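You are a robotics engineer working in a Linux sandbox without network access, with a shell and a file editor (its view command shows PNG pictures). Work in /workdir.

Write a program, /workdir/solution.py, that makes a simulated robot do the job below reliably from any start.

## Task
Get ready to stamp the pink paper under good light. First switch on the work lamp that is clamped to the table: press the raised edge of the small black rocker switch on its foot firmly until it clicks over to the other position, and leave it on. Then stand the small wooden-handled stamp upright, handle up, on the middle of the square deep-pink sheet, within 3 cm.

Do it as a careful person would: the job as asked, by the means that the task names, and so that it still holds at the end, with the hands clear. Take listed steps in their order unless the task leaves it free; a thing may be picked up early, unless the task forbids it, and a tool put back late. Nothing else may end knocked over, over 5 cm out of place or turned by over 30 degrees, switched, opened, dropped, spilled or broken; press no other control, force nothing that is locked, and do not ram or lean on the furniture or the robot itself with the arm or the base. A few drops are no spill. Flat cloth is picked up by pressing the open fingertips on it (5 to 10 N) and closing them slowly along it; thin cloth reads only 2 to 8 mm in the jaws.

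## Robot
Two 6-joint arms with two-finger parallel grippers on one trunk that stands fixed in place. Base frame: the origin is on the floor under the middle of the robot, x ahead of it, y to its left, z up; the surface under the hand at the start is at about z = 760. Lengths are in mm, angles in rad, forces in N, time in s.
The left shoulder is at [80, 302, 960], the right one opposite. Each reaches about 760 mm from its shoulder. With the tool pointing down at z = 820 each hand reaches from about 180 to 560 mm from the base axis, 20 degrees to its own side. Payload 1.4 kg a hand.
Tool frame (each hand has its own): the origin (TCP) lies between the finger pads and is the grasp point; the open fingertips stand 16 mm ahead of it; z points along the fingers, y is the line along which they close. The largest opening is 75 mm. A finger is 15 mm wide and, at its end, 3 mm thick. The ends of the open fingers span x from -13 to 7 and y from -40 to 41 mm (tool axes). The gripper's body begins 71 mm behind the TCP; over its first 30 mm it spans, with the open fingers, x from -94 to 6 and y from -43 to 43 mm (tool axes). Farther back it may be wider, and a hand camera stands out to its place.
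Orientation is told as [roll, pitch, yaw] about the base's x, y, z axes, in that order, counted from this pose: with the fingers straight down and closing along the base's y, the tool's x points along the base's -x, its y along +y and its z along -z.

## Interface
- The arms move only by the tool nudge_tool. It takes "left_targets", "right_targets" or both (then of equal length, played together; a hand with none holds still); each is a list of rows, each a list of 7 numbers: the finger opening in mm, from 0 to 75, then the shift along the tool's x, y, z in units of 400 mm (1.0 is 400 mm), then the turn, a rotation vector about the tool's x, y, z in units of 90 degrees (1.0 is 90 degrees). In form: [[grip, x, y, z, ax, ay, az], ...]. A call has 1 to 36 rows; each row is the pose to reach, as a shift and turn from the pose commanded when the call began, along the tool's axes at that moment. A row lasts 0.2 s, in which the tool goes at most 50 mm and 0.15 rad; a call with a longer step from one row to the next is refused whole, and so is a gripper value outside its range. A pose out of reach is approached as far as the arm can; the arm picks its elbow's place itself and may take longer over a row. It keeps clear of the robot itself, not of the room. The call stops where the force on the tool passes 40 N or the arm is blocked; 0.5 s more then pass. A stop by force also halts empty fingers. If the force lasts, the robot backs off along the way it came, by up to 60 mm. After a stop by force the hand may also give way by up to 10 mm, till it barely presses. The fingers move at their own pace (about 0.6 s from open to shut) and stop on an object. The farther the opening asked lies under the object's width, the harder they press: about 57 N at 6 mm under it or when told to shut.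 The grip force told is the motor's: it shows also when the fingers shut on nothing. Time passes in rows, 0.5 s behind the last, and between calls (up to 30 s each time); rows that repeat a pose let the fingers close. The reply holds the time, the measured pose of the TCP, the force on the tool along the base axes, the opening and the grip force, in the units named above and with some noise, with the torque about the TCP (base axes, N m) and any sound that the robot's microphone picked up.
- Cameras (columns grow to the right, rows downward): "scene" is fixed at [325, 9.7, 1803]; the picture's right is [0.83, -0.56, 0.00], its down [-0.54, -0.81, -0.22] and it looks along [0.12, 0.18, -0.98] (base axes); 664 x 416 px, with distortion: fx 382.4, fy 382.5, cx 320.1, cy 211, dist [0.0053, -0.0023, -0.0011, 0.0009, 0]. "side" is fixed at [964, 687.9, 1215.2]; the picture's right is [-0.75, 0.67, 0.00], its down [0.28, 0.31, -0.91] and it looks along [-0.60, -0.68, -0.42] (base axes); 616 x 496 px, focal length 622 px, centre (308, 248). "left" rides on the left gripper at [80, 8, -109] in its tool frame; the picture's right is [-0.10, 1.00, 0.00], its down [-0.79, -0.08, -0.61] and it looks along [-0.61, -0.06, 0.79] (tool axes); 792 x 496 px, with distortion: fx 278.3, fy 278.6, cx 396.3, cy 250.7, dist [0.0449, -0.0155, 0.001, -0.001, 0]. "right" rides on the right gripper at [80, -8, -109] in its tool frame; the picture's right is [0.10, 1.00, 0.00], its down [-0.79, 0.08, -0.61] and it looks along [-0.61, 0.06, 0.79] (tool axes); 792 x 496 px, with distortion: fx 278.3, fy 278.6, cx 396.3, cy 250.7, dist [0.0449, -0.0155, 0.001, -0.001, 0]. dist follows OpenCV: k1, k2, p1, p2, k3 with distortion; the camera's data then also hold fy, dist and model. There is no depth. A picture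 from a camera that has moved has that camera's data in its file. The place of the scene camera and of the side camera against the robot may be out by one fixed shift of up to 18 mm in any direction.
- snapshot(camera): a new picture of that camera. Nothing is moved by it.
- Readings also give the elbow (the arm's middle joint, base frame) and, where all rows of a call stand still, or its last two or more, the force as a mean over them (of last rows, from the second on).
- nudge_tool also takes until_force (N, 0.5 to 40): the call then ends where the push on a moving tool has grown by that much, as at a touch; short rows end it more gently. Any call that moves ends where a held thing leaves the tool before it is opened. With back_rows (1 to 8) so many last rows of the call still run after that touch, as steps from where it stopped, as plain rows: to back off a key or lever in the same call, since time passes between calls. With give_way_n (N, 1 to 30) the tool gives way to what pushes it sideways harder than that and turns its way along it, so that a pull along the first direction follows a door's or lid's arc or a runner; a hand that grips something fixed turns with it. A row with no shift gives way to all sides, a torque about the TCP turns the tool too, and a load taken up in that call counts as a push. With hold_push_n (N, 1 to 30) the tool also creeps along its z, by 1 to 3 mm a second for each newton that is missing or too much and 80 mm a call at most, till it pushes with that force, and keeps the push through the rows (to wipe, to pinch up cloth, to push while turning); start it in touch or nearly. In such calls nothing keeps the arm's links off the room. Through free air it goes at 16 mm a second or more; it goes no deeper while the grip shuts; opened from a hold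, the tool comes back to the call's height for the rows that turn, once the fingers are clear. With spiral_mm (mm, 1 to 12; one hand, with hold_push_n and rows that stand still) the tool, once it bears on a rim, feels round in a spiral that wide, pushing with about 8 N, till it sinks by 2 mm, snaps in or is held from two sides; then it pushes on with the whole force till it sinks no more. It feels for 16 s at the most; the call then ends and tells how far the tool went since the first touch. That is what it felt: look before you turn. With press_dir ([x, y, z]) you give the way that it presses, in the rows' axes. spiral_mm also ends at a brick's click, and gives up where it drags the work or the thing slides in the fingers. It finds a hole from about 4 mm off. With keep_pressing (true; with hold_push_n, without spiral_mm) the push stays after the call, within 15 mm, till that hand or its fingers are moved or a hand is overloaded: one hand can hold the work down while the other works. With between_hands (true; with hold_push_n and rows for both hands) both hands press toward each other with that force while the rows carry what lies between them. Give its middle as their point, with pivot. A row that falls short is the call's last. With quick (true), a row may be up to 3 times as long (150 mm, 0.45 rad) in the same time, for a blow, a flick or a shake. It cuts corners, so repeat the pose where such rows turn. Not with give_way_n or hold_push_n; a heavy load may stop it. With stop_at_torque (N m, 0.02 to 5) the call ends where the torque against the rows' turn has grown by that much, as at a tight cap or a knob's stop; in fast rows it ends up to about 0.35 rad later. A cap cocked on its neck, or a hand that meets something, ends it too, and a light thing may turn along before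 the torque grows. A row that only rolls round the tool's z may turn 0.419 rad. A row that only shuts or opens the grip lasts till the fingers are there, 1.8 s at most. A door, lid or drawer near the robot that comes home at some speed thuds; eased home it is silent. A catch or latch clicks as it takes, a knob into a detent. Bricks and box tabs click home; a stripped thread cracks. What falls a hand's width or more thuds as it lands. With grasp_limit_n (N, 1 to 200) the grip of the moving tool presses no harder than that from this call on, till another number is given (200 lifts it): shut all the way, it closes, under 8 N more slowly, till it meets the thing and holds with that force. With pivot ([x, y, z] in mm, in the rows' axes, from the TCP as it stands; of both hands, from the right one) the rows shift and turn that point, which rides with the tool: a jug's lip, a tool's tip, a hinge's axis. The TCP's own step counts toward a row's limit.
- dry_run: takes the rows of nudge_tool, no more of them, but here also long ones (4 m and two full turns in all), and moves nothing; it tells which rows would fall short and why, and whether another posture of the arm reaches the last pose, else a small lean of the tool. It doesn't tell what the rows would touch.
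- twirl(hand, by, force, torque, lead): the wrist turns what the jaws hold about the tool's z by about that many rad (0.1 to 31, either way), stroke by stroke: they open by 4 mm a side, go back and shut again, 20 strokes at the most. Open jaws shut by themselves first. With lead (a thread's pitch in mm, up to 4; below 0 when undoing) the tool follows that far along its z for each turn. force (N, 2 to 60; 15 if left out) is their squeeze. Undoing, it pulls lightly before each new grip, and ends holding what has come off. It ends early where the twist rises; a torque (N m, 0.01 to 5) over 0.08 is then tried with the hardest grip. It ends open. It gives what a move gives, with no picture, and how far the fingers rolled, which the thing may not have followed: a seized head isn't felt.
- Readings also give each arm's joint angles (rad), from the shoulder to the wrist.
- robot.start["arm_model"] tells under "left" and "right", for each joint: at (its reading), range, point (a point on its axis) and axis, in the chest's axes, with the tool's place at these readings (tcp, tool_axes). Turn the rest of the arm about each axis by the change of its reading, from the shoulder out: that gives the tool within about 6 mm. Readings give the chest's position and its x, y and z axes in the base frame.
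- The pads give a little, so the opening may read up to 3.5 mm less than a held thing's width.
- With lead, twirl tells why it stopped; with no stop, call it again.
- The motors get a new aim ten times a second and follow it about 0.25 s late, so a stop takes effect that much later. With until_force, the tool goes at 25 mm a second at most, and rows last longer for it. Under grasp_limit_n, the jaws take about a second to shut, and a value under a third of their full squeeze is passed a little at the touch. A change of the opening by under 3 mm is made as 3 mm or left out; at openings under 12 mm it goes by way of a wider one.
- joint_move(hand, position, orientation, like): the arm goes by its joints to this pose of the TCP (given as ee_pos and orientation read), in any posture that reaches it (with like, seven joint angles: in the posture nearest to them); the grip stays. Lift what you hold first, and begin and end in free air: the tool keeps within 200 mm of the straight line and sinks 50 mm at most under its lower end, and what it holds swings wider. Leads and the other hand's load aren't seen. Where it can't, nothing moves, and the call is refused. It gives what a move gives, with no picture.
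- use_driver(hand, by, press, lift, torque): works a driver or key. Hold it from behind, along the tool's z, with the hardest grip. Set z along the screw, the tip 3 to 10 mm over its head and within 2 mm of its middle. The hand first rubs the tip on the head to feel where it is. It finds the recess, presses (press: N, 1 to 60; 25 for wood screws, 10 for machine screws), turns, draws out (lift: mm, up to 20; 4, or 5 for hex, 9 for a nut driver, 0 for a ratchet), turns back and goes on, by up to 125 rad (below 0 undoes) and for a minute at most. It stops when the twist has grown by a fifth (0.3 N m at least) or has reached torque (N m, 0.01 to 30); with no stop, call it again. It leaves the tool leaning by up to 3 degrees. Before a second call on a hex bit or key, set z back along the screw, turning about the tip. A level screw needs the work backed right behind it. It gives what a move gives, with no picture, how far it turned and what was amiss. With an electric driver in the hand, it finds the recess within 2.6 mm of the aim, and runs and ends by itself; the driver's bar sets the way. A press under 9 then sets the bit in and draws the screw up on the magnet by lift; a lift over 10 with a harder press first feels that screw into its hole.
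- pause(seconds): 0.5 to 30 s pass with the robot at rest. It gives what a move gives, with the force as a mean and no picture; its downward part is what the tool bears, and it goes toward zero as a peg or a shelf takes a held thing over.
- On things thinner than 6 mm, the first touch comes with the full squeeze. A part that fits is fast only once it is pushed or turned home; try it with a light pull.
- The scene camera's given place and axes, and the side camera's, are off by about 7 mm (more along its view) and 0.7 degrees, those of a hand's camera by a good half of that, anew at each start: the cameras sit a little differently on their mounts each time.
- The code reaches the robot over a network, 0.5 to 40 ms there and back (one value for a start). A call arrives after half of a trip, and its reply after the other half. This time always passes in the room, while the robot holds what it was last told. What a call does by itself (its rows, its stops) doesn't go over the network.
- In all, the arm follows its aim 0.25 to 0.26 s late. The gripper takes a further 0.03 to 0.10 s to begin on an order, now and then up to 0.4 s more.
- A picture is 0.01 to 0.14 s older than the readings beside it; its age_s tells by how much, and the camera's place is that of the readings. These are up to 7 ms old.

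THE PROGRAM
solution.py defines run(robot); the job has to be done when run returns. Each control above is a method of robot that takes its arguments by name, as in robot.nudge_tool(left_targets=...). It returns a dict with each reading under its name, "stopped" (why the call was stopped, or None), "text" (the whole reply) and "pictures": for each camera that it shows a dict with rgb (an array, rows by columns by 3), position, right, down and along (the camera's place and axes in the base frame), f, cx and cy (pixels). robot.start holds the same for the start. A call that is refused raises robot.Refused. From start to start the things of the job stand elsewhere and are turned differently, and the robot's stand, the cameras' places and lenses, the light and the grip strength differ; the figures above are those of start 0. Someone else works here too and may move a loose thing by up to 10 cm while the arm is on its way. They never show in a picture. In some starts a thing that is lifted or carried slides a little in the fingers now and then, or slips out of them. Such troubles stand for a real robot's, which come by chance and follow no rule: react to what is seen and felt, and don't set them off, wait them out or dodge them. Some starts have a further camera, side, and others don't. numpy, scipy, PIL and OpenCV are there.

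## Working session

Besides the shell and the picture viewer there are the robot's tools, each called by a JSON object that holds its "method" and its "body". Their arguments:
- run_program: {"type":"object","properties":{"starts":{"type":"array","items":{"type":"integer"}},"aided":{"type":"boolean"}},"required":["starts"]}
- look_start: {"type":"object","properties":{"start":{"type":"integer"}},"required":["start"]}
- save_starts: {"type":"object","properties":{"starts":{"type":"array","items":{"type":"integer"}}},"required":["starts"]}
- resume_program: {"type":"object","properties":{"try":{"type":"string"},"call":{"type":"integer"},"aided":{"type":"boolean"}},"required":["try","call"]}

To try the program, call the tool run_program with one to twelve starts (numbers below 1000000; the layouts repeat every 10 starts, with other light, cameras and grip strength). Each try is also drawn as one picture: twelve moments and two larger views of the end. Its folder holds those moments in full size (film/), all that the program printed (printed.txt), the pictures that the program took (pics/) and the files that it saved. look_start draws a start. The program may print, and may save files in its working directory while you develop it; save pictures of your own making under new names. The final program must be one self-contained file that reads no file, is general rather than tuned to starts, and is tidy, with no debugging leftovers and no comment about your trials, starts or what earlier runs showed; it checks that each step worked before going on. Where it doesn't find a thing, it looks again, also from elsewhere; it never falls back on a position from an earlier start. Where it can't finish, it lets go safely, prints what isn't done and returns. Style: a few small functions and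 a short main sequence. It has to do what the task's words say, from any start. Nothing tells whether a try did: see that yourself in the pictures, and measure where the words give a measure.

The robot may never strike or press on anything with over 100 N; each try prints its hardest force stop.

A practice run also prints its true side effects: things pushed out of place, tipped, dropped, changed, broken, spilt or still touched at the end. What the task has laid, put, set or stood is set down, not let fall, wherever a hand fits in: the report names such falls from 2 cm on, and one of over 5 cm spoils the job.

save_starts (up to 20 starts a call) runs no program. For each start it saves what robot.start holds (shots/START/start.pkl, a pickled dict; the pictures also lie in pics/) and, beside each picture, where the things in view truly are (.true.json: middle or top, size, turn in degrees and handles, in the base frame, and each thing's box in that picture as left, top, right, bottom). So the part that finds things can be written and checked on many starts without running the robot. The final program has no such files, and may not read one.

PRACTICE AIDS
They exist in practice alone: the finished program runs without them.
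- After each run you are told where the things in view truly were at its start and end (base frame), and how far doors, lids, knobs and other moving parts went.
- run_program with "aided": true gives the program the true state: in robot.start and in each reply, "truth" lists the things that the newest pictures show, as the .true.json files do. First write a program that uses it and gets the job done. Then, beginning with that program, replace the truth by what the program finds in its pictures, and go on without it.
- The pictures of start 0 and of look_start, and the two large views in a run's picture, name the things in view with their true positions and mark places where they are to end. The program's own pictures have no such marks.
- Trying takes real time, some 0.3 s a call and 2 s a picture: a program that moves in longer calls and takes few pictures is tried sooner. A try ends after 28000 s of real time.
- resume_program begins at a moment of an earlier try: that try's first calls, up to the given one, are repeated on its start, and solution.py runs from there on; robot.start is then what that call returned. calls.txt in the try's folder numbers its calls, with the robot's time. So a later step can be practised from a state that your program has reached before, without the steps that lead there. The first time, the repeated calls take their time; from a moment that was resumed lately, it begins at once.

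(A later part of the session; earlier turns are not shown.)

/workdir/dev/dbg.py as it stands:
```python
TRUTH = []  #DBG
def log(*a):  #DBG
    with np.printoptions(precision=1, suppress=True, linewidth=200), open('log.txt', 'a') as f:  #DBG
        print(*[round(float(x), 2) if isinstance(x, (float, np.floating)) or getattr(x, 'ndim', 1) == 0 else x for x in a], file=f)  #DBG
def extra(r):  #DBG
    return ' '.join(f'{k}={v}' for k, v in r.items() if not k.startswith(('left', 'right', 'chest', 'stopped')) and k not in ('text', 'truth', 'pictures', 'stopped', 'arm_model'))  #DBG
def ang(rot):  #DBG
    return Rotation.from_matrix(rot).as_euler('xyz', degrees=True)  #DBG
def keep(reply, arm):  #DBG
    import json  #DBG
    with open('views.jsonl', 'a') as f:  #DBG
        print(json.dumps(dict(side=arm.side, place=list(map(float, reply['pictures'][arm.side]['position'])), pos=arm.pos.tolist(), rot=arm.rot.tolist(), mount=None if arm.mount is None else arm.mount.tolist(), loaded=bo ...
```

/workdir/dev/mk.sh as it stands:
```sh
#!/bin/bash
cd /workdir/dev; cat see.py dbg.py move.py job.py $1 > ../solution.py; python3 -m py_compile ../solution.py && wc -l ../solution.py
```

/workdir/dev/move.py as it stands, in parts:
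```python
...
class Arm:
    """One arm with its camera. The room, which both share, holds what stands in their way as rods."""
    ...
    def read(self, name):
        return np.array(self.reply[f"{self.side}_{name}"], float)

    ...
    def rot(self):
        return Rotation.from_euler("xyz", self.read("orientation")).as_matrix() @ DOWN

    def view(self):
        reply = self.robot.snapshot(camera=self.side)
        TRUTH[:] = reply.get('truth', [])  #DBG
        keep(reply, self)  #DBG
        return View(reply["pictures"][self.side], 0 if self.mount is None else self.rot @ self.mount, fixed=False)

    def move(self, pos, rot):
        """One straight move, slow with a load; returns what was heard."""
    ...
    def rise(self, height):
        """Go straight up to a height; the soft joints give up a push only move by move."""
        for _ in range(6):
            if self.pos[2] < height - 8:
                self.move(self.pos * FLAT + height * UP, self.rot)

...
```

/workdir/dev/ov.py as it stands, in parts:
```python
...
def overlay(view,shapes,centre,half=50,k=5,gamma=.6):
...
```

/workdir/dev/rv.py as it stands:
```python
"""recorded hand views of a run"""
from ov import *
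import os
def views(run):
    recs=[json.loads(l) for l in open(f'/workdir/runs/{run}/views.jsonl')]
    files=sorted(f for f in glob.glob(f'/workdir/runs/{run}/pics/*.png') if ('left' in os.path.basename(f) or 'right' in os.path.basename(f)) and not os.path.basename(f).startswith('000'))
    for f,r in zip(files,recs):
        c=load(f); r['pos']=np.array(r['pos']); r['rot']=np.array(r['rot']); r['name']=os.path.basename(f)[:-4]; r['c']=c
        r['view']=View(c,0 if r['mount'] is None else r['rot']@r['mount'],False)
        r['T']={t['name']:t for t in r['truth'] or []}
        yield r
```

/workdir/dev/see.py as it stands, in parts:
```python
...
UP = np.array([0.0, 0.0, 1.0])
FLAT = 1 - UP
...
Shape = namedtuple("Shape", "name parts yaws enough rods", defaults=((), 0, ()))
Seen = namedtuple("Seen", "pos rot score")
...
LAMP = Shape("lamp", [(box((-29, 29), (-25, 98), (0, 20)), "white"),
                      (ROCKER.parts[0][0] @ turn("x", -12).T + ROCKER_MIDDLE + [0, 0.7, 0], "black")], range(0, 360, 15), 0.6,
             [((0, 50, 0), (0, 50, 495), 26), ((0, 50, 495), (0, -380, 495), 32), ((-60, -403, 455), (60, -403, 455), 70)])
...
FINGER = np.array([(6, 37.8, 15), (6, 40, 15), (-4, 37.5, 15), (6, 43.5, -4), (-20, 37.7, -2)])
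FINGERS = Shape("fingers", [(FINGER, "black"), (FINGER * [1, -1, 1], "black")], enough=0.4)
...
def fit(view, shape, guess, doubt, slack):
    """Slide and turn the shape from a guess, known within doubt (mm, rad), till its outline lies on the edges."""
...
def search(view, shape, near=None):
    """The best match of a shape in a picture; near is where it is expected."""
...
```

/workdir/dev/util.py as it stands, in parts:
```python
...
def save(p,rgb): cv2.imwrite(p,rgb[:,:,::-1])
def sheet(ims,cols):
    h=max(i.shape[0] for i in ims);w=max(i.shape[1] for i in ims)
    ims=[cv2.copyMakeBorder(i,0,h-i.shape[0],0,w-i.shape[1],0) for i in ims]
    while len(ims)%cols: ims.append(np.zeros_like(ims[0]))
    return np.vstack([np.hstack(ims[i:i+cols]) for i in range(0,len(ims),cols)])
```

```bash
cd /workdir; sed -n '/plan press/,/TROUBLE/p' runs/006_start4/log.txt | head -36 | cut -c1-140; echo; grep -v '^  move' runs/006_start9/log.txt | sed -n '/plan carry/,$p' | grep -v miss | cut -c1-130; echo;  grep -E 'pressed|switch|touched|RESULT|see sheet|fingers' runs/006_start3/log.txt | cut -c1-130
```

```text
plan press right 0.0 30.0 20.0 64.32 (array([17.]), array([38.9]))
  move r [ 359.1 -160.5  950. ] err [1.7 0.3 1.9] [ 0.7 -0.1  0.1] F [ 0.3 -1.8  2.4] w 75.0  t=10.5
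fingers right [ 6.8  5.4 -8. ] 0.57
  move r [567.4 -30.3 865.7] err [-1.7  0.5  0.3] [-0.7 -0.8  0.4] F [-7.2 -1.7 -0.1] w 0.0  t=13.4
see lamp [586.5   7.5 749.5] [ 1.8  0.  -0.4] 0.73
   miss [ 13.3 -26.   -8.9]
  move r [579.  -23.8 834.1] err [-3.2 -1.2 -1.5] [-0.5  1.1 -0. ] F [-6.7 -2.5  0.7] w 0.0  t=15.3
see lamp [588.4   7.6 751.7] [ 2.7  0.7 -0.1] 0.62
   miss [5.6 0.6 3.6]
  move r [581.4  -6.4 820.2] err [ 2.8 -3.3  1.3] [ 0.7 -0.1 -0.5] F [-5.4 -2.5  1.7] w 0.0  t=17.0
see lamp [588.4  10.1 751.6] [ 1.6  0.  -0.4] 0.59
   miss [-3.3  6.7 -1.2]
  move r [580.9  -3.  807.3] err [1.4 3.1 2.7] [ 0.5 -0.7  0.2] F [-1.7 -0.7  1.9] w 0.0  t=18.7
see lamp [589.8   8.8 751. ] [ 1.4 -0.3 -0.9] 0.55
   miss [-0.4 -4.2 -3.3]
  move r [582.   -2.8 807. ] err [-0.5  1.4 -1.2] [-0.   0.1 -0.1] F [2.2 0.3 0.9] w 0.0  t=20.2
  move r [581.8  -3.3 802.8] err [-0.5  0.6  0.4] [0. 0. 0.] F [ 0.5 -0.2  0.8] w 0.0  t=21.3
  move r [581.7  -3.7 800.2] err [1.1 0.9 3.6] [ 0.1 -0.3 -0.1] F [-0.4  0.5  1.2] w 0.0  t=22.5
  move r [582.2  -3.7 800.8] err [0.5 0.4 0. ] [ 0.1 -0.1 -0.1] F [1.6 1.3 2.2] w 0.0  t=23.6
  move r [582.1  -3.9 797.8] err [1.4 0.7 2.7] [ 0.2 -0.2  0. ] F [2.7 1.1 2.1] w 0.0  t=24.7
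  move r [582.4  -3.8 797.5] err [1.2 1.2 2.6] [ 0.2 -0.3  0.1] F [1.1 0.3 2.6] w 0.0  t=25.8
  move r [582.4  -3.7 797.1] err [2.3 1.6 2.6] [ 0.3 -0.4  0. ] F [3.5 2.1 4.3] w 0.0  t=27.0
  move r [582.7  -3.5 793.7] err [3.5 2.2 5.1] [ 0.7 -1.   0.1] F [3.7 1.6 4.3] w 0.0  t=28.1
  move r [583.2  -3.3 792.8] err [3.4 2.3 5.5] [ 0.6 -0.8  0. ] F [3.6 2.4 4.3] w 0.0  t=29.2
  move r [583.3  -3.2 792.3] err [3.3 2.3 5.5] [ 0.5 -1.  -0. ] F [2.1 1.9 5.3] w 0.0  t=30.4
  move r [583.3  -3.1 791.8] err [3.1 1.9 5.2] [ 0.5 -0.9 -0. ] F [3.  1.8 6.8] w 0.0  t=31.5
  move r [583.2  -3.2 791. ] err [3.  1.9 5.5] [ 0.5 -0.9  0.1] F [2.3 2.  7.6] w 0.0  t=32.6
  move r [583.2  -3.3 790.5] err [3.2 1.9 5.5] [ 0.6 -0.8  0.1] F [2.7 2.  6.7] w 0.0  t=33.7
  move r [583.2  -3.3 790. ] err [3.  1.8 5.3] [ 0.7 -0.9  0.2] F [1.3 1.4 7.1] w 0.0  t=34.9
  move r [583.2  -3.3 789.3] err [2.9 1.6 5.5] [ 0.5 -0.9  0.1] F [2.5 2.  7.2] w 0.0  t=36.0
  move r [583.1  -3.4 788.8] err [2.7 1.4 5.2] [ 0.6 -1.1  0. ] F [1.7 1.2 8.8] w 0.0  t=37.1
  move r [583.1  -3.5 788. ] err [2.8 1.2 5.3] [ 0.4 -0.8  0. ] F [1.2 0.9 8.9] w 0.0  t=38.3
  move r [583.1  -3.6 787.3] err [ 5.7  5.6 11. ] [ 1.5 -1.9  0.2] F [ 0.3 -0.3 -0.2] w 0.0 stopped in row 3 (right hand): the arm was block
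TROUBLE the right arm was stopped in row 3 (right hand): the arm was blocked (hand on something outside); the commanded pose is now the meas
plan press right 0.0 30.0 20.0 64.34 (array([17.1]), array([38.9]))
  move r [567.4 -30.3 865.8] err [-2.3 -4.7  5.5] [-0.4 -0.1 -0.4] F [-6.3 -2.7  0.2] w 0.0  t=52.0 stops so far=1

plan carry left 1 0 49.0 30.0 -112.74 -17.38
see stamp [ 326.5 -126.5  749.9] [ 6.   0.6 39.3] 0.89
TROUBLE the stamp is not where it was seen
found stamp True [ 326.2 -127.4  760.5] 0.55
found pink sheet True [614.1 126.4 762. ] 0.93
plan carry left 1 0 59.0 30.0 -58.09 -17.4
see stamp [ 326.6 -128.2  758.3] [ 3.4  1.3 39.2] 0.85
see stamp [ 326.3 -129.4  760.1] [ 4.   1.3 39.5] 0.89
see stamp [ 329.4 -131.9  759.2] [ 4.3  0.6 39.9] 0.87
see stamp [ 329.  -132.5  759.8] [ 4.   0.5 40.3] 0.9
see sheet [615.9 116.  753. ] [ 3.2 -0.4 97.5] 0.77
   held [-3.5 -0.6  8.9] [-1.5  1.7 -7.1] 0.87 [([550.0, 138.0, 837.0], 1)]
see sheet [605.  113.9 746.2] [1.3 4.9 7.5] 0.85
   held [-1.1 -0.5  7.3] [-1.7  0.3 -4.6] 0.88 [([615.0, 118.0, 834.0], 1)]
see sheet [619.7 110.5 758.5] [0.4 2.7 7.3] 0.81
   held [-6.1 -1.  11.6] [-1.1  6.  -9.2] 0.85 [([589.0, 121.0, 809.0], 3)]
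 travel left legs 1 here/there 19.98 3.15
see sheet [585.8 118.8 727.5] [2.6 7.4 7.7] 0.87
   held [-1.1 -0.2  7.9] [-0.6  1.4 -4.1] 0.85 [([631.0, 106.0, 850.0], 3)]
TROUBLE the pink sheet does not stay in one place
touched -4.9 14
 travel left legs 2 here/there 30.35 84.96
found pink sheet True [615.8 126.3 761.8] 0.81
found stamp False [638.7  86.1 759.4] 0.71
plan carry left 1 0 57.2 39.0 -20.28 -17.35
 travel left legs 2 here/there 86.17 63.62
see stamp [628.5 105.  752.9] [ -1.4  -1.6 -10.9] 0.79
see stamp [629.9 106.7 749.9] [ 3.3  1.1 80.3] 0.72
see stamp [631.8 107.5 751.6] [ 4.3  0.1 79.5] 0.67
see stamp [630.8 105.9 752.6] [ 4.4  0.7 78.9] 0.73
see sheet [617.2 115.2 750.2] [ 3.3  0.1 97.6] 0.79
   held [-11.3  -1.4  14.7] [-2.4  5.9 -6.7] 0.85 [([553.0, 140.0, 827.0], 2)]
see sheet [616.6 108.9 753.1] [ 3.3  0.3 97.3] 0.89
   held [-7.  -0.9  7. ] [-3.3  1.   1.5] 0.79 [([615.0, 121.0, 834.0], 2)]
touched -1.3 12
RESULT [ 6.9  2.4 -0.4] [6.3 2.7 0.1] 0.77 0.85 true [ 3.  4. 31.]
 travel left legs 2 here/there 73.26 84.96

fingers left [ 9.5  0.8 -6.2] 0.56
pressed [ 1.1 -1.2  4.1] [ 1.6 -0.9  3.9]
switch: clicked True angle 11.43 0.78 [12.0]
fingers right [1.1 0.7 0.6] 0.58
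see sheet [722.6 -33.9 774.4] [-3.3  1.4 95.3] 0.89
see sheet [815.7 -41.9 730.3] [ 2.6  2.3 92.8] 0.59
see sheet [727.5 -35.1 772.4] [-3.4  1.5 95.2] 0.86
see sheet [724.8 -31.5 774.6] [-3.6  1.3 95.3] 0.81
touched 1.9 15
RESULT [  1.  -14.9   0.3] [  3.7 -13.9  -1. ] 0.77 0.87 true [  1. -15.  31.]
```

```bash
cd /workdir; sed -n '/plan carry/,$p' runs/006_start3/log.txt | grep -E 'held|see stamp|miss' | cut -c1-120; grep -B2 -A3 touched runs/006_start3/log.txt | cut -c1-110;  grep -E 'TROUBLE' -B2 runs/006_start4/log.txt | grep -v TROUB| cut -c1-110; cd dev; cat > t5.py <<'E'
from rv import *
import sys
R=list(views('006_start4'))
r=R[0]; v=r['view']; pos,rot=r['pos'],r['rot']
f=fit(v,FINGERS,Seen(pos,rot,0),[6,6,6,.005,.005,.005],8)
ims=[overlay(v,[(FINGERS,Seen(pos,rot,0),(255,0,0)),(FINGERS,f,(0,255,0))],pos+rot@[0,s*38,5],50,4) for s in(-1,1)]
CL=Shape('',[(FINGER-[0,37.5,0],'black'),((FINGER-[0,37.5,0])*[1,-1,1],'black')])
r=R[4]; l=search(r['view'],LAMP,Seen(np.array([588,9,751.]),np.eye(3),1))
ims.append(overlay(r['view'],[(LAMP,l,(0,255,0)),(CL,Seen(r['pos'],r['rot'],0),(255,0,0))],l.pos+[0,0,25],50,4,.45))
save('/tmp/a.png',sheet(ims,3))
E
python3 t5.py; ls ../runs/006_start4/film; cat ../runs/006_start4/calls.txt | sed -n '14,16p;29,32p'
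```

```text
see stamp [ 580.9 -117.6  770.5] [-1.7  1.5 60.6] 0.89
   miss [27.6 17.2 12.9]
see stamp [ 576.9 -114.9  769. ] [-2.1  1.6 61. ] 0.86
   miss [-8.3  5.7 -3.1]
see stamp [ 573.9 -115.   770.6] [-1.3  1.9 60.6] 0.87
   miss [1.2 1.3 5.5]
see stamp [ 573.2 -114.7  770.7] [-1.9  1.4 60.7] 0.85
   miss [-1.1 -0.9 -0.4]
   held [-3.2  1.1  6.8] [-5.3  1.  60.6] 0.87 [([649.0, -87.0, 836.0], 1)]
   held [-3.9  1.9 10.8] [-2.3  4.  65.7] 0.83 [([698.0, -54.0, 798.0], 5)]
   held [-6.   1.8 13.5] [ 4.7 11.4 74.1] 0.67 [([717.0, -78.0, 815.0], 2)]
   held [-5.8  2.  13.5] [16.5 16.5 82.6] 0.73 [([704.0, -56.0, 798.0], 3)]
  move r [727.6 -38.6 819.9] err [0.1 0.  3.4] [-0.  -0.1 -0.1] F [2.7 0.8 2.3] w 22.7  t=86.5
  move r [727.7 -38.6 819.8] err [1.1 0.5 3.3] [ 0.1 -0.4  0. ] F [5.7 2.5 2.6] w 22.7  t=87.7
touched 1.9 15
  move r [728.8 -38.1 829.1] err [-2.1 -0.9 -6.3] [-0.3  0.8  0.1] F [-8.7 -4.1  1.7] w 22.6  t=88.8
  move r [726.7 -39.  822.8] err [-10.5  -3.5 -21.3] [-1.2  3.5  0.3] F [-9.2 -4.3  2. ] w 75.0  t=90.2
  move r [716.2 -42.5 801.5] err [0.1 0.  0. ] [0. 0. 0.] F [-9.3 -3.4  1.8] w 75.0  t=91.3
  move r [583.1  -3.5 788. ] err [2.8 1.2 5.3] [ 0.4 -0.8  0. ] F [1.2 0.9 8.9] w 0.0  t=38.3
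  move r [583.1  -3.6 787.3] err [ 5.7  5.6 11. ] [ 1.5 -1.9  0.2] F [ 0.3 -0.3 -0.2] w 0.0 stopped in row 3 (
--
  move r [584.1  -3.3 787.7] err [1.9 0.9 5.5] [ 0.4 -0.7 -0.1] F [0.4 0.7 9.1] w 0.0  t=81.5 stops so far=1
  move r [584.1  -3.3 787.2] err [ 6.   5.3 11.7] [ 1.7 -2.2  0.2] F [ 1.7  0.3 -0.3] w 0.0 stopped in row 3 (
--
  move r [584.4  -4.7 788.5] err [2.9 1.5 5.5] [ 0.5 -0.8 -0.1] F [0.4 1.4 9.3] w 0.0  t=120.5 stops so far=2
  move r [584.4  -4.8 788. ] err [ 6.6  6.1 11.1] [ 1.8 -2.4  0.3] F [ 0.6  0.6 -0.3] w 0.0 stopped in row 3 (
--
  move r [583.8  -3.7 787.5] err [3.1 1.7 5.4] [ 0.6 -0.9  0.1] F [ 1.1  0.  10.9] w 0.0  t=161.6 stops so far
  move r [584.   -3.6 786.9] err [ 6.3  6.4 10.9] [ 1.8 -2.2  0.3] F [ 1.5 -0.1  0.1] w 0.0 stopped in row 3 (
00_0s.png
01_13s.png
02_30s.png
03_41s.png
04_52s.png
05_69s.png
06_86s.png
07_101s.png
08_119s.png
09_129s.png
10_152s.png
11_170s.png
14 20.2 s nudge_tool
15 21.3 s nudge_tool
16 22.5 s nudge_tool
29 37.1 s nudge_tool
30 38.3 s nudge_tool
31 39.9 s nudge_tool
32 41.4 s nudge_tool
```

View /tmp/a.png

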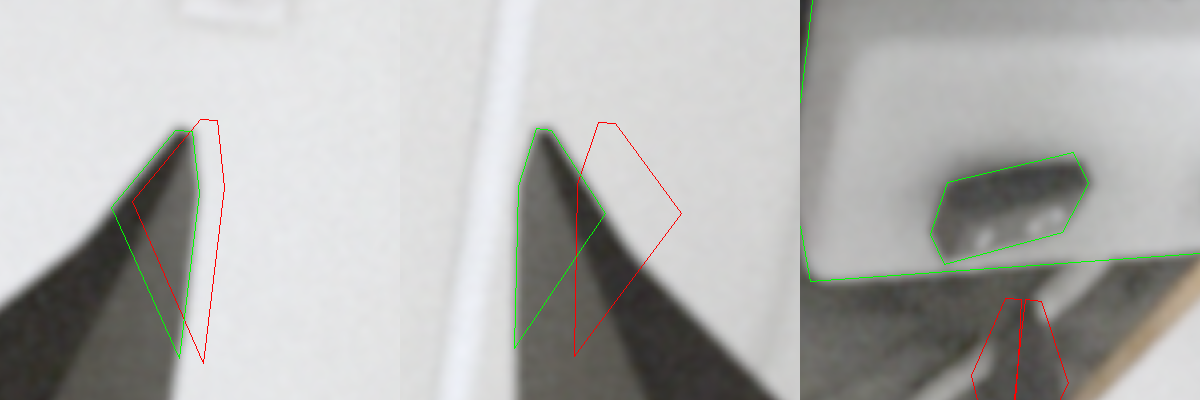

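```bash
cd /workdir/dev; cat > e2.py <<'E'

def run(robot):
    room = {}
    arm = Arm(robot, 'right', room); arm.grip = 0
    arm.reply = robot.pause(seconds=0.5)
    spot = np.array([581.9, -4.1, 793.])
    for k in range(6):
        arm.move(arm.pos + 0.7 * (spot - arm.pos) * FLAT - 3 * UP, arm.rot)
    arm.view(); robot.snapshot(camera='side')
    for f in (5, 10, 15, 20, 30):
        d = (arm.rot.T @ -UP).tolist()
        arm.reply = robot.nudge_tool(right_targets=[[0, 0, 0, 0, 0, 0, 0]] * 10, hold_push_n=f, press_dir=d, keep_pressing=True)
        arm.view(); robot.snapshot(camera='side')
        print(f, arm.pos, arm.read('wrist_force'), np.degrees(arm.read('joint angles')).round(1), arm.reply['stopped'], extra(arm.reply), [t['now'] for t in TRUTH if t['name'] == 'lamp switch'])
        if arm.reply.get('heard'): break
    print(arm.reply['text'][-400:])
    arm.rise(830)
E
./mk.sh e2.py
```

```text
656 ../solution.py
```

{"method": "resume_program", "body": {"try": "006_start4", "call": 13, "aided": true}}

```text
start 4: the program ran to its end; ended at 43 s after 26 calls; force stops 0; side effects: none; picture: runs/007_start4/film.png
truly, at the start (base frame, mm): lamp switch middle [585.0, 10.0, 785.0], turned to -12.0 degrees (shut -12.0, open 12.0); star stamp middle [333.0, -191.0, 791.0], turned 153.0 degrees; pink sheet middle [720.0, -140.0, 760.0], its own corners [[640.0, -73.0, 760.0], [653.0, -220.0, 760.0], [800.0, -207.0, 760.0], [787.0, -60.0, 760.0]], 100% lying open; lamp arm middle [585.0, -128.0, 1253.0], turned to 0.0 degrees (shut 0.0, open 60.0); left table drawer middle [420.0, -260.0, 660.0], slid to -0.0 (shut 0.0, open 320.0); pink woven strip middle [575.0, -335.0, 760.0], its own corners [[554.0, -256.0, 760.0],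 [571.0, -417.0, 760.0], [596.0, -414.0, 760.0], [579.0, -253.0, 760.0]], 100% lying open; lamp head middle [584.0, -393.0, 1208.0], turned to 0.0 degrees (shut 0.0, open 45.0); orange woven strip middle [605.0, -332.0, 761.0], its own corners [[584.0, -250.0, 761.0], [601.0, -416.0, 761.0], [626.0, -413.0, 761.0], [609.0, -248.0, 761.0]], 100% lying open
truly, at the end (base frame, mm): lamp switch middle [585.0, 10.0, 785.0], turned to -12.0 degrees (shut -12.0, open 12.0); star stamp middle [333.0, -191.0, 791.0], turned 153.0 degrees; pink sheet middle [720.0, -140.0, 760.0], its own corners [[640.0, -73.0, 760.0], [653.0, -220.0, 760.0], [800.0, -207.0, 760.0], [787.0, -60.0, 760.0]], 100% lying open; work lamp cord middle [917.0, 18.0, 777.0]; white woven strip middle [665.0, -325.0, 761.0], its own corners [[644.0, -244.0, 761.0], [661.0, -409.0, 761.0], [686.0, -407.0, 760.0], [668.0, -242.0, 760.0]], 100% lying open; purple woven strip middle [635.0, -329.0, 761.0], its own corners [[614.0, -249.0, 760.0], [631.0, -410.0, 760.0], [656.0, -408.0, 760.0], [639.0, -247.0, 760.0]], 100% lying open; woven paper mat middle [620.0, -330.0, 761.0], its own corners [[528.0, -264.0, 760.0], [543.0, -414.0, 760.0], [712.0, -396.0, 760.0], [697.0, -247.0, 760.0]], 100% lying open; orange woven strip middle [605.0, -332.0, 761.0], its own corners [[584.0, -250.0, 761.0], [601.0, -416.0, 761.0], [626.0, -413.0, 761.0], [609.0, -248.0, 761.0]], 100% lying open; pink woven strip middle [575.0, -335.0, 760.0], its own corners [[554.0, -256.0, 760.0], [571.0, -417.0, 760.0], [596.0, -414.0, 760.0], [579.0, -253.0, 760.0]], 100% lying open; left table drawer middle [420.0, -260.0, 660.0], slid to -0.0 (shut 0.0, open 320.0); water bowl middle [1025.0, -95.0, 794.0], turned -90.0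 degrees; yellow sheet middle [850.0, -340.0, 760.0], its own corners [[783.0, -230.0, 760.0], [769.0, -440.0, 760.0], [916.0, -450.0, 760.0], [931.0, -241.0, 760.0]], 100% lying open; lamp arm middle [585.0, -128.0, 1253.0], turned to 0.0 degrees (shut 0.0, open 60.0)
truly, parts that move: lamp switch turns from -12 (shut) to 12 (open) degrees: -12 at the start, -12 to -11.9 on the way, -12 at the end; lamp arm turns from 0 (shut) to 60 (open) degrees: 0 at the start, 0 to 0 on the way, 0 at the end; left table drawer slides from 0 (shut) to 320 (open) mm: -0 at the start, -0 to -0 on the way, -0 at the end; lamp head turns from 0 (shut) to 45 (open) degrees: 0 at the start, 0 to 0 on the way, 0 at the end; middle table drawer slides from 0 (shut) to 320 (open) mm: 0 at the start, 0 to 0 on the way, 0 at the end
5 [5.880e+02 1.000e-01 7.986e+02] [-3.6 -0.8  5. ] [26.3 61.   0.  60.8 19.9 83.9 22.8] None t=29.1 [-12.0]
10 [596.1   3.5 790.2] [-3.4 -1.1  9.4] [26.3 62.3  0.  61.4 15.5 83.8 22.8] None t=31.8 [-12.0]
15 [596.    4.4 789.3] [-8.1 -3.6 16. ] [26.1 62.5  0.  61.6 15.1 82.8 22.8] None t=34.4 [-12.0]
20 [598.    6.  788.4] [-11.4  -7.7  19.5] [25.8 62.7  0.  61.9 13.6 81.7 22.8] None t=37.0 [-12.0]
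30 [644.1  10.9 768.9] [ 2.8  0.6 -0.9] [25.1 69.2  0.  60.8 -3.8 84.4 23. ] stopped in row 10 (right hand): the arm was blocked (hand on something outside); the commanded pose is now the measured one t=40.2 stops so far=1 [-12.0]
nt angles: [0.438, 1.208, 0.0, 1.061, -0.066, 1.473, 0.401]
right_elbow: [301.8, -187.0, 1054.0]
right joints allow a turn about the tool's z of: [1.571, -2.443]
chest position: [0.0, -0.2, 959.8]
chest axes: [[1.0, 0.0, 0.0], [0.0, 1.0, 0.0], [0.0, 0.0, 1.0]]
stops so far: 1
stopped in row 10 (right hand): the arm was blocked (hand on something outside); the commanded pose is now the measured one
```

```bash
cd /workdir; ls; ls dev runs; cat dev/mk.sh; cat dev/see.py
```

```text
__pycache__
dev
pics
runs
shots
solution.py
start0
summ.py
dev:
cube.py
dbg.py
dims.py
e2.py
errs.py
exp1.py
fing.py
fp.py
gal.py
hues.py
job.py
kin.py
mk.sh
move.py
move_v1.py
ov.py
rim.py
rv.py
see.py
see_v1.py
t1.py
t2.py
t3.py
t4.py
t5.py
tplan.py
track.py
tsee.py
util.py

runs:
002_start1
003_start1
004_start0
004_start1
005_start0
005_start1
006_start3
006_start4
006_start9
007_start4
#!/bin/bash
cd /workdir/dev; cat see.py dbg.py move.py job.py $1 > ../solution.py; python3 -m py_compile ../solution.py && wc -l ../solution.py
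import itertools
from collections import namedtuple
from contextlib import suppress

import cv2
import numpy as np
from scipy.ndimage import map_coordinates
from scipy.optimize import least_squares
from scipy.spatial.transform import Rotation

TABLE = 760.0
UP = np.array([0.0, 0.0, 1.0])
FLAT = 1 - UP
norm = np.linalg.norm


def unit(v):
    return v / norm(v, axis=-1, keepdims=True)


def dot(a, b):
    return (a * b).sum(-1, keepdims=True)


def turn(axes, degrees):
    return Rotation.from_euler(axes, degrees, degrees=True).as_matrix()


def bearing(v):
    return np.degrees(np.arctan2(v[1], v[0]))


def upright(rot):
    return turn("z", bearing(rot[:, 0]))


def box(*sides):
    return np.array(list(itertools.product(*sides)), float)


def lathe(*profile):
    a = np.linspace(0, 2 * np.pi, 24, endpoint=False)
    return np.vstack([np.c_[r * np.cos(a), r * np.sin(a), np.full(24, z)] for r, z in profile])


Shape = namedtuple("Shape", "name parts yaws enough rods", defaults=((), 0, ()))
Seen = namedtuple("Seen", "pos rot score")

ROCKER = Shape("switch", [(box((-6.8, 6.8), (-10.2, 10.2), (-2.7, 2.7)), "black")])
ROCKER_MIDDLE = 26.2 * UP
LAMP = Shape("lamp", [(box((-29, 29), (-25, 98), (0, 20)), "white"),
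                      (ROCKER.parts[0][0] @ turn("x", -12).T + ROCKER_MIDDLE + [0, 0.7, 0], "black")], range(0, 360, 15), 0.6,
             [((0, 50, 0), (0, 50, 495), 26), ((0, 50, 495), (0, -380, 495), 32), ((-60, -403, 455), (60, -403, 455), 70)])
RAISED_EDGE = np.array([0, -6.5, 30])
STAMP = Shape("stamp", [(box((-17, 17), (-17, 17), (1, 16)), "wood"), (lathe((6, 16), (5.5, 28)), "brown"),
                        (lathe((5.5, 28), (12.5, 51), (11, 57), (6, 62)), "brown")], range(0, 90, 15), 0.5,
              [((0, 0, 10), (0, 0, 35), 30)])
KNOB = 52 * UP
SHEET = Shape("pink sheet", [(box((-74, 74), (-74, 74), (0,)), "pink")], range(0, 90, 15), 0.6)
FINGER = np.array([(6, 37.8, 15), (6, 40, 15), (-4, 37.5, 15), (6, 43.5, -4), (-20, 37.7, -2)])
FINGERS = Shape("fingers", [(FINGER, "black"), (FINGER * [1, -1, 1], "black")], enough=0.4)


class View:
    """A picture freed of distortion and colour cast, with a map for each colour that is looked for."""

    def __init__(self, picture, shift=0, fixed=True):
        self.fixed = fixed
        self.place = np.array(picture["position"]) + shift
        self.axes = np.array([picture["right"], picture["down"], picture["along"]])
        self.focal = np.array([picture["f"], picture.get("fy", picture["f"])])
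        self.centre = np.array([picture["cx"], picture["cy"]])
        lens = np.vstack([np.c_[np.diag(self.focal), self.centre], UP])
        rgb = cv2.undistort(picture["rgb"], lens, np.array(picture.get("dist", [0.0] * 5), float))
        rgb = cv2.GaussianBlur(rgb.astype(np.float32), (0, 0), 0.7) + 2
        lit = rgb[rgb.mean(2) > 40][::7]
        self.rgb = rgb = rgb / np.median(lit / lit.mean(1, keepdims=True), 0)
        hue, sat, val = cv2.split(cv2.cvtColor(rgb, cv2.COLOR_RGB2HSV))
        coloured = sat * val > 14
        white = np.sqrt(rgb.min(2) / 150)
        maps = {"pink": coloured & (hue > 312) & (hue < 348) & (sat > 0.33),
                "brown": coloured & (hue > 5) & (hue < 24.5) & (sat > 0.33) & (sat < 1.22 - hue / 55),
                "wood": coloured & (hue > 24.5) & (hue < 47) & (sat > 0.2) & (sat < 0.75),
                "white": white, "black": -white}
        self.maps = {name: m.astype(np.float32) for name, m in maps.items()}

    def pixels(self, points):
        local = (points - self.place) @ self.axes.T
        return self.centre + self.focal * local[..., :2] / np.maximum(local[..., 2:], 5)

    def ray(self, pixel):
        return unit(np.append((pixel - self.centre) / self.focal, 1) @ self.axes)

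    def scale(self, point):
        return self.focal[0] / max((point - self.place) @ self.axes[2], 50)


def likeness(view, shape, pos, rot):
    """How well the picture matches the shape drawn at this pose, from 0 to 1."""
    outlines = [view.pixels(pos + corners @ rot.T) for corners, _ in shape.parts]
    rim = int(np.clip(0.1 * np.ptp(shape.parts[0][0][:, 0]) * view.scale(pos) + 2, 3, 20))
    low = np.maximum(np.vstack(outlines).min(0) - rim, 0).astype(int)
    high = np.minimum(np.vstack(outlines).max(0) + rim + 2, view.rgb.shape[1::-1]).astype(int)
    if (high - low).min() < 8:
        return 0
    colours = list(dict.fromkeys(colour for _, colour in shape.parts))
    label = np.zeros((high - low)[::-1], np.uint8)
    for outline, (_, colour) in zip(outlines, shape.parts):
        hull = cv2.convexHull(np.round(8 * (outline - low)).astype(np.int32))
        cv2.fillConvexPoly(label, hull, 1 + colours.index(colour), shift=3)
    scores = []
    for k, colour in enumerate(colours):
        inside = (label == k + 1).astype(np.uint8)
        near = cv2.dilate(inside, np.ones((2 * rim + 1,) * 2, np.uint8)) > 0
        seen = view.maps[colour][low[1]:high[1], low[0]:high[0]][near]
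        if inside.sum() < 8 or inside[near].all() or seen.std() < 0.03:
            return 0
        scores.append(max(np.corrcoef(inside[near], seen)[0, 1], 0))
    return np.prod(scores) ** (1 / len(scores))


def edges(view, corners, image, reach):
    """Points on a convex part's outline, their normals in the picture and the edge pixels found nearby."""
    ring = corners[cv2.convexHull(view.pixels(corners).astype(np.float32), returnPoints=False).ravel()]
    ring = np.vstack([ring, ring[:1]])
    length = np.append(0, np.cumsum(norm(np.diff(ring, axis=0), axis=1)))
    at = np.linspace(0, length[-1], 70, endpoint=False)
    points, ahead = (np.stack([np.interp(s, length, c) for c in ring.T], 1) for s in (at, at + 0.05))
    pixels = view.pixels(points)
    normals = unit((view.pixels(ahead) - pixels) @ [[0, -1], [1, 0]] + 1e-9)
    steps = np.arange(-reach - 1, reach + 1.01, 0.25)
    across = pixels[:, None] + steps[:, None] * normals[:, None]
    values = np.stack([map_coordinates(c, across.T[::-1], order=1, cval=np.nan).T for c in cv2.split(image)])
    drop = np.nan_to_num(values[..., :-8] - values[..., 8:])
    drop = drop[0] if image.ndim == 2 else norm(drop, axis=0) / 100
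    best = (drop * (1 - 0.3 * abs(steps[4:-4]) / reach)).argmax(1)
    top = drop[np.arange(len(best)), best]
    weight = np.maximum(drop - 0.6 * top[:, None], 0) * (abs(np.arange(drop.shape[1]) - best[:, None]) < 7) + 1e-9
    found = pixels + normals * (weight @ steps[4:-4] / weight.sum(1))[:, None]
    good = (top > 0.12) & (best > 0) & (best < drop.shape[1] - 1)
    return points[good], normals[good], found[good]


def fit(view, shape, guess, doubt, slack):
    """Slide and turn the shape from a guess, known within doubt (mm, rad), till its outline lies on the edges."""
    def posed(x):
        return guess.pos + x[:3], Rotation.from_rotvec(x[3:]).as_matrix() @ guess.rot

    def misfit(x):
        pos, rot = posed(x)
        off = ((view.pixels(pos + points @ rot.T) - pixels) * normals).sum(1) / (reach / 4)
        return np.append(np.arcsinh(off) * np.sqrt(30 / len(off)), x / doubt)

    x = np.zeros(6)
    for reach in [*np.geomspace(max(slack * view.scale(guess.pos), 3), 2.5, 4), 2]:
        pos, rot = posed(x)
        found = [edges(view, pos + corners @ rot.T, view.maps[colour] if reach > 2 else view.rgb, reach)
                 for corners, colour in shape.parts]
        points, normals, pixels = (np.vstack(f) for f in zip(*found))
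        if len(points) < 15:
            return guess._replace(score=0)
        points = (points - pos) @ rot
        x = least_squares(misfit, x, x_scale=[1, 1, 1, 0.01, 0.01, 0.01], max_nfev=12).x
    return Seen(*posed(x), likeness(view, shape, *posed(x)))


def blobs(view, colour):
    """Middles and areas of the patches of a colour; black ones count only on white and off the gripper's body."""
    mask = view.maps[colour] > 0.5
    if colour == "black":
        white = view.maps["white"]
        size = int(22 * view.focal[0] / max(view.place[2] - TABLE, 120)) | 1
        around = cv2.morphologyEx(white, cv2.MORPH_CLOSE, np.ones((size + 4, size + 4), np.uint8))
        mask = (white < 0.83 * around) & (around > 0.5)
        if not view.fixed:
            mask[int(view.centre[1] + 0.3 * view.focal[1]):] = False
    _, _, stats, centres = cv2.connectedComponentsWithStats(mask.astype(np.uint8))
    return [(c, area) for c, area in zip(centres[1:], stats[1:, 4]) if area > 8]


def rated(view, shape, pos, rot):
    """A pose with its likeness, which is 0 where the thing would not be on the table."""
    on_table = abs(pos[2] - TABLE) < (30 if view.fixed else 15 + 0.13 * norm(pos - view.place))
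    return Seen(pos, rot, likeness(view, shape, pos, rot) if on_table and 150 < pos[0] < 950 and abs(pos[1]) < 700 else 0)


def best(seen):
    return max(seen, key=lambda s: s.score, default=Seen(np.zeros(3), np.eye(3), 0))


def refine(view, shape, guess):
    """Improve a guess by ever smaller shifts and turns, then fit it to the edges."""
    ways = np.eye(3)[:2] if view.fixed else np.vstack([view.axes[:2], 2 * unit(guess.pos - view.place)])
    size = np.ptp(shape.parts[0][0][:, 0])
    for share in (0.2, 0.2, 0.2, 0.1, 0.1, 0.1, 0.05, 0.05):
        poses = [(guess.pos + share * size * way, guess.rot) for way in [*ways, *-ways]]
        poses += [(guess.pos, turn("z", share * way) @ guess.rot) for way in (-60, 0, 60)]
        guess = best(rated(view, shape, *pose) for pose in poses)
    doubt = [100, 100, 6, 0.01, 0.01, 1] if view.fixed else [100, 100, 20, 0.05, 0.05, 1]
    return rated(view, shape, *fit(view, shape, guess, doubt, 0.15 * size)[:2])


def search(view, shape, near=None):
    """The best match of a shape in a picture; near is where it is expected."""
    corners, colour = shape.parts[-1]
    middle = corners[:, 2].mean() * UP
    guesses = []
    for pixel, area in blobs(view, colour):
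        ray = view.ray(pixel)
        to_table = (TABLE + middle[2] - view.place[2]) / min(ray[2], -0.01)
        for distance in [to_table, norm(near.pos + middle - view.place)] if near else [to_table]:
            pos = view.place + distance * ray - middle
            expected = cv2.contourArea(cv2.convexHull(view.pixels(pos + corners).astype(np.float32)))
            if 0.15 < area / (expected + 1) < 2.5:
                guesses.append(best(rated(view, shape, pos, rot) for rot in turn("z", np.c_[shape.yaws])))
    guesses = sorted((g for g in guesses if g.score), key=lambda g: -g.score)[:4]
    if near:
        guesses.append(Seen(near.pos, upright(near.rot), 0))
    return best(refine(view, shape, guess) for guess in guesses)
```

```bash
cd /workdir; cat dev/move.py; cat dev/dbg.py
```

```text
DOWN = np.diag([-1.0, 1.0, -1.0])
SIDES = {"left": 1, "right": -1}
OPEN = 75


class Failed(Exception):
    pass


def aim(yaw, tilt, roll=0):
    """Tool axes: fingers down, leant forward by tilt and to the left by roll, turned by yaw (degrees)."""
    return turn("xyz", np.stack(np.broadcast_arrays(roll, np.negative(tilt), yaw), -1)) @ DOWN


def body(base, pos, rot, grip):
    """Balls that cover an arm at these tool poses, their radii, and how far its joints are from their limits."""
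    x, z = rot[..., 0], rot[..., 2]
    wrist = pos - 44 * x - 166 * z
    out = unit((wrist - base) * FLAT)
    across = np.cross(UP, out)
    link = unit(z - dot(z, across) * across)
    ahead = np.cross(link, across)
    shoulder, knuckle = base + 20 * out, wrist - 74 * link
    span = norm(knuckle - shoulder, axis=1, keepdims=True)
    way = (knuckle - shoulder) / span
    along = np.minimum((span ** 2 + 264 ** 2 - 252 ** 2) / (2 * span), 264)
    elbow = shoulder + along * way + np.sqrt(264 ** 2 - along ** 2) * np.cross(way, across)
    bend = np.arctan2(dot(np.cross(knuckle - elbow, link), across), dot(knuckle - elbow, link))
    roll = np.arccos(np.clip(dot(-x, ahead), -1, 1))
    angles = np.hstack([1.54 - abs(bend - 0.24), 2 - roll, 0.9 - abs(dot(z, across))])
    spare = np.hstack([516 - span, span - 95, 200 * angles]).min(1)
    w, sign = grip / 2, np.sign(base[1])
    half = np.array([(0, w + 2, 10, 7), (-10, w + 2, -15, 14), (-8, w + 10, -50, 16), (-90, w + 2, -58, 10),
                     (-8, 33, -80, 14), (-80, 33, -80, 14)])
    hand = np.vstack([half, half * [1, -1, 1, 1], [(-44, 0, -depth, 31) for depth in (110, 140, 170, 200)],
                      [(40, 4 * sign, -118, 8), (87, 8 * sign, -118, 15)]])
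    links = [wrist + 45 * ahead, wrist + 65 * ahead, *np.linspace(knuckle, elbow, 7), *np.linspace(elbow, shoulder, 7)[1:4]]
    balls = np.hstack([pos[..., None, :] + hand[:, :3] @ rot.transpose(0, 2, 1), np.stack(links, 1)])
    return balls, np.append(hand[:, 3], [40] * len(links)), spare


def line(start, end, count):
    """Evenly spaced tool poses after start, up to end."""
    share = np.arange(1, count + 1)[:, None] / count
    spin = Rotation.from_matrix(end[1] @ start[1].T).as_rotvec()
    return start[0] + share * (end[0] - start[0]), Rotation.from_rotvec(share * spin).as_matrix() @ start[1]


class Arm:
    """One arm with its camera. The room, which both share, holds what stands in their way as rods."""

    def __init__(self, robot, side, room):
        self.robot, self.side, self.room = robot, side, room
        self.base = np.array([60, 300 * SIDES[side], 960])
        self.reply, self.grip, self.mount, self.taken_at = robot.start, OPEN, None, None

    def read(self, name):
        return np.array(self.reply[f"{self.side}_{name}"], float)

    @property
    def pos(self):
        return self.read("ee_pos")

    @property
    def rot(self):
        return Rotation.from_euler("xyz", self.read("orientation")).as_matrix() @ DOWN

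    def view(self):
        reply = self.robot.snapshot(camera=self.side)
        TRUTH[:] = reply.get('truth', [])  #DBG
        keep(reply, self)  #DBG
        return View(reply["pictures"][self.side], 0 if self.mount is None else self.rot @ self.mount, fixed=False)

    def move(self, pos, rot):
        """One straight move, slow with a load; returns what was heard."""
        shift = self.rot.T @ (pos - self.pos)
        spin = Rotation.from_matrix(self.rot.T @ rot).as_rotvec()
        count = max(norm(shift) / 30, norm(spin) / 0.1) * (2 if self.taken_at else 1)
        shares = [*np.linspace(0, 1, int(min(count, 33)) + 2)[1:], 1, 1]
        rows = [[self.grip, *(s * shift / 400).tolist(), *(s * spin / (np.pi / 2)).tolist()] for s in shares]
        self.reply = self.robot.nudge_tool(**{f"{self.side}_targets": rows})
        log('  move', self.side[0], pos, 'err', self.pos - pos, ang(self.rot @ rot.T), 'F', self.read('wrist_force'), 'w', self.read('width'), self.reply['stopped'] or '', extra(self.reply))  #DBG
        balls, radii, _ = body(self.base, self.pos, self.rot[None], self.grip)
        self.room[self.side] = [(b, b, r + 25) for b, r in zip(balls[0], radii)]
        if self.reply["stopped"]:
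            raise Failed(f"the {self.side} arm was {self.reply['stopped']}")
        return self.reply.get("heard") or ""

    def margins(self, pos, rot, grip):
        """For each pose, the distances to spare from the room and from the joint limits."""
        balls, radii, spare = body(self.base, pos, rot, grip)
        trunk = norm(np.maximum(abs(balls - [55, 0, 845]) - [120, 420, 32], 0), axis=-1)
        gaps = [balls[..., 2] - TABLE - 8, trunk - 8]
        for owner, rods in self.room.items():
            for a, b, radius in rods if owner != self.side else []:
                share = np.clip(dot(balls - a, b - a) / (dot(b - a, b - a) + 1e-6), 0, 1)
                gaps.append(norm(balls - a - share * (b - a), axis=-1) - radius)
        return (np.min(gaps, 0) - radii).min(1), spare

    def ease(self, pos, rot, grip, *offsets):
        """How well each pose suits the arm, there and at some offsets; below 0 it is blocked or out of reach."""
        clear, spare = np.min([self.margins(pos + offset, rot, grip) for offset in (0, *offsets)], 0)
        return np.where(np.minimum(clear, spare) < 0, np.minimum(clear, spare), 2 * np.minimum(clear, 15) + np.minimum(spare, 35))

    def travel(self, pos, rot):
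        """Go to a pose, by way of another one if the straight line is not clear."""
        start, end = (self.pos, self.rot), (pos, rot)
        here, there = np.min(self.margins(*map(np.array, zip(start, end)), self.grip), 0)
        (middle, _), (halfway, _) = line(start, end, 2)
        offsets = sorted(box((0, -100, 100, -200), (0, -120, 120), (0,) if self.taken_at else (0, 60)), key=norm)
        routes = [[end]] + [[(middle + offset, axes), end] for offset in offsets for axes in (halfway, self.rot, rot)]
        for route in routes if there > -10 else []:
            legs = [line(a, b, 20) for a, b in zip([start, *route], route)]
            if np.min([self.margins(*leg, self.grip) for leg in legs]) >= min(10, here, there) - 3:
                log(' travel', self.side, 'legs', len(route), 'here/there', here, there) if len(route) > 1 or min(here, there) < 5 else 0  #DBG
                for leg in route:
                    self.move(*leg)
                return
        log(' no way', self.side, pos, here, there)  #DBG
        raise Failed(f"the {self.side} arm has no clear way")

    def swing(self, heading, radius, height, tilt):
        """Go to the clearest of a few poses about the shoulder; heading is in degrees outward."""
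        yaws = SIDES[self.side] * (heading + np.array([0, 15, -15, 30, -30]))
        pos = self.base * FLAT + height * UP + radius * turn("z", yaws[:, None])[..., 0]
        best = self.ease(pos, aim(yaws, tilt), self.grip).argmax()
        if norm(pos[best] - self.pos) > 15:
            self.travel(pos[best], aim(yaws[best], tilt))

    def park(self):
        self.swing(25, 250, 910, 0)

    def calibrate(self):
        """Find how the camera sits on the hand from the open fingers, held up against the wall."""
        for heading in (-25, 0, -50):
            if self.mount is None:
                self.grip = OPEN
                self.swing(heading, 330, 950, 62)
                fingers = fit(self.view(), FINGERS, Seen(self.pos, self.rot, 0), [6, 6, 6, 0.005, 0.005, 0.005], 8)
                log('fingers', self.side, self.rot.T @ (self.pos - fingers.pos), fingers.score)  #DBG
                if fingers.score > FINGERS.enough:
                    self.mount = self.rot.T @ (self.pos - fingers.pos)

    def press(self, spot, force):
        """Press down on a spot in short steps till a click, this force or a slide past it; tells if it clicked."""
        for _ in range(30):
            push = self.read("wrist_force")[2]
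            if push > force or self.pos[2] < spot[2] - 10:
                break
            if "click" in self.move(self.pos + 0.7 * (spot - self.pos) * FLAT - (3 if push < 4 else 6) * UP, self.rot):
                return True
        return False

    def touch_down(self, height):
        """Lower the load, which should stand with the hand at about this height, till the table bears it."""
        heights = []
        for _ in range(30):
            heights.append(self.pos[2])
            near = self.pos[2] < height + 10
            stalled = len(heights) > 3 and heights[-4] - heights[-1] < 1.5
            if stalled and self.read("wrist_force")[2] > (2.5 if near else 10) or self.pos[2] < height - 20:
                break
            self.move(self.pos - (3.5 if near else 7) * UP, self.rot)
        log('touched', self.pos[2] - height, len(heights))  #DBG
        self.move(self.pos + 6 * UP, self.rot)

    def rise(self, height):
        """Go straight up to a height; the soft joints give up a push only move by move."""
        for _ in range(6):
            if self.pos[2] < height - 8:
                self.move(self.pos * FLAT + height * UP, self.rot)

    def set_grip(self, grip):
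        self.grip = grip
        for _ in range(2):
            self.move(self.pos, self.rot)
TRUTH = []  #DBG
def log(*a):  #DBG
    with np.printoptions(precision=1, suppress=True, linewidth=200), open('log.txt', 'a') as f:  #DBG
        print(*[round(float(x), 2) if isinstance(x, (float, np.floating)) or getattr(x, 'ndim', 1) == 0 else x for x in a], file=f)  #DBG
def extra(r):  #DBG
    return ' '.join(f'{k}={v}' for k, v in r.items() if not k.startswith(('left', 'right', 'chest', 'stopped')) and k not in ('text', 'truth', 'pictures', 'stopped', 'arm_model'))  #DBG
def ang(rot):  #DBG
    return Rotation.from_matrix(rot).as_euler('xyz', degrees=True)  #DBG
def keep(reply, arm):  #DBG
    import json  #DBG
    with open('views.jsonl', 'a') as f:  #DBG
        print(json.dumps(dict(side=arm.side, place=list(map(float, reply['pictures'][arm.side]['position'])), pos=arm.pos.tolist(), rot=arm.rot.tolist(), mount=None if arm.mount is None else arm.mount.tolist(), loaded=bool(arm.taken_at), truth=reply.get('truth'))), file=f)  #DBG
```

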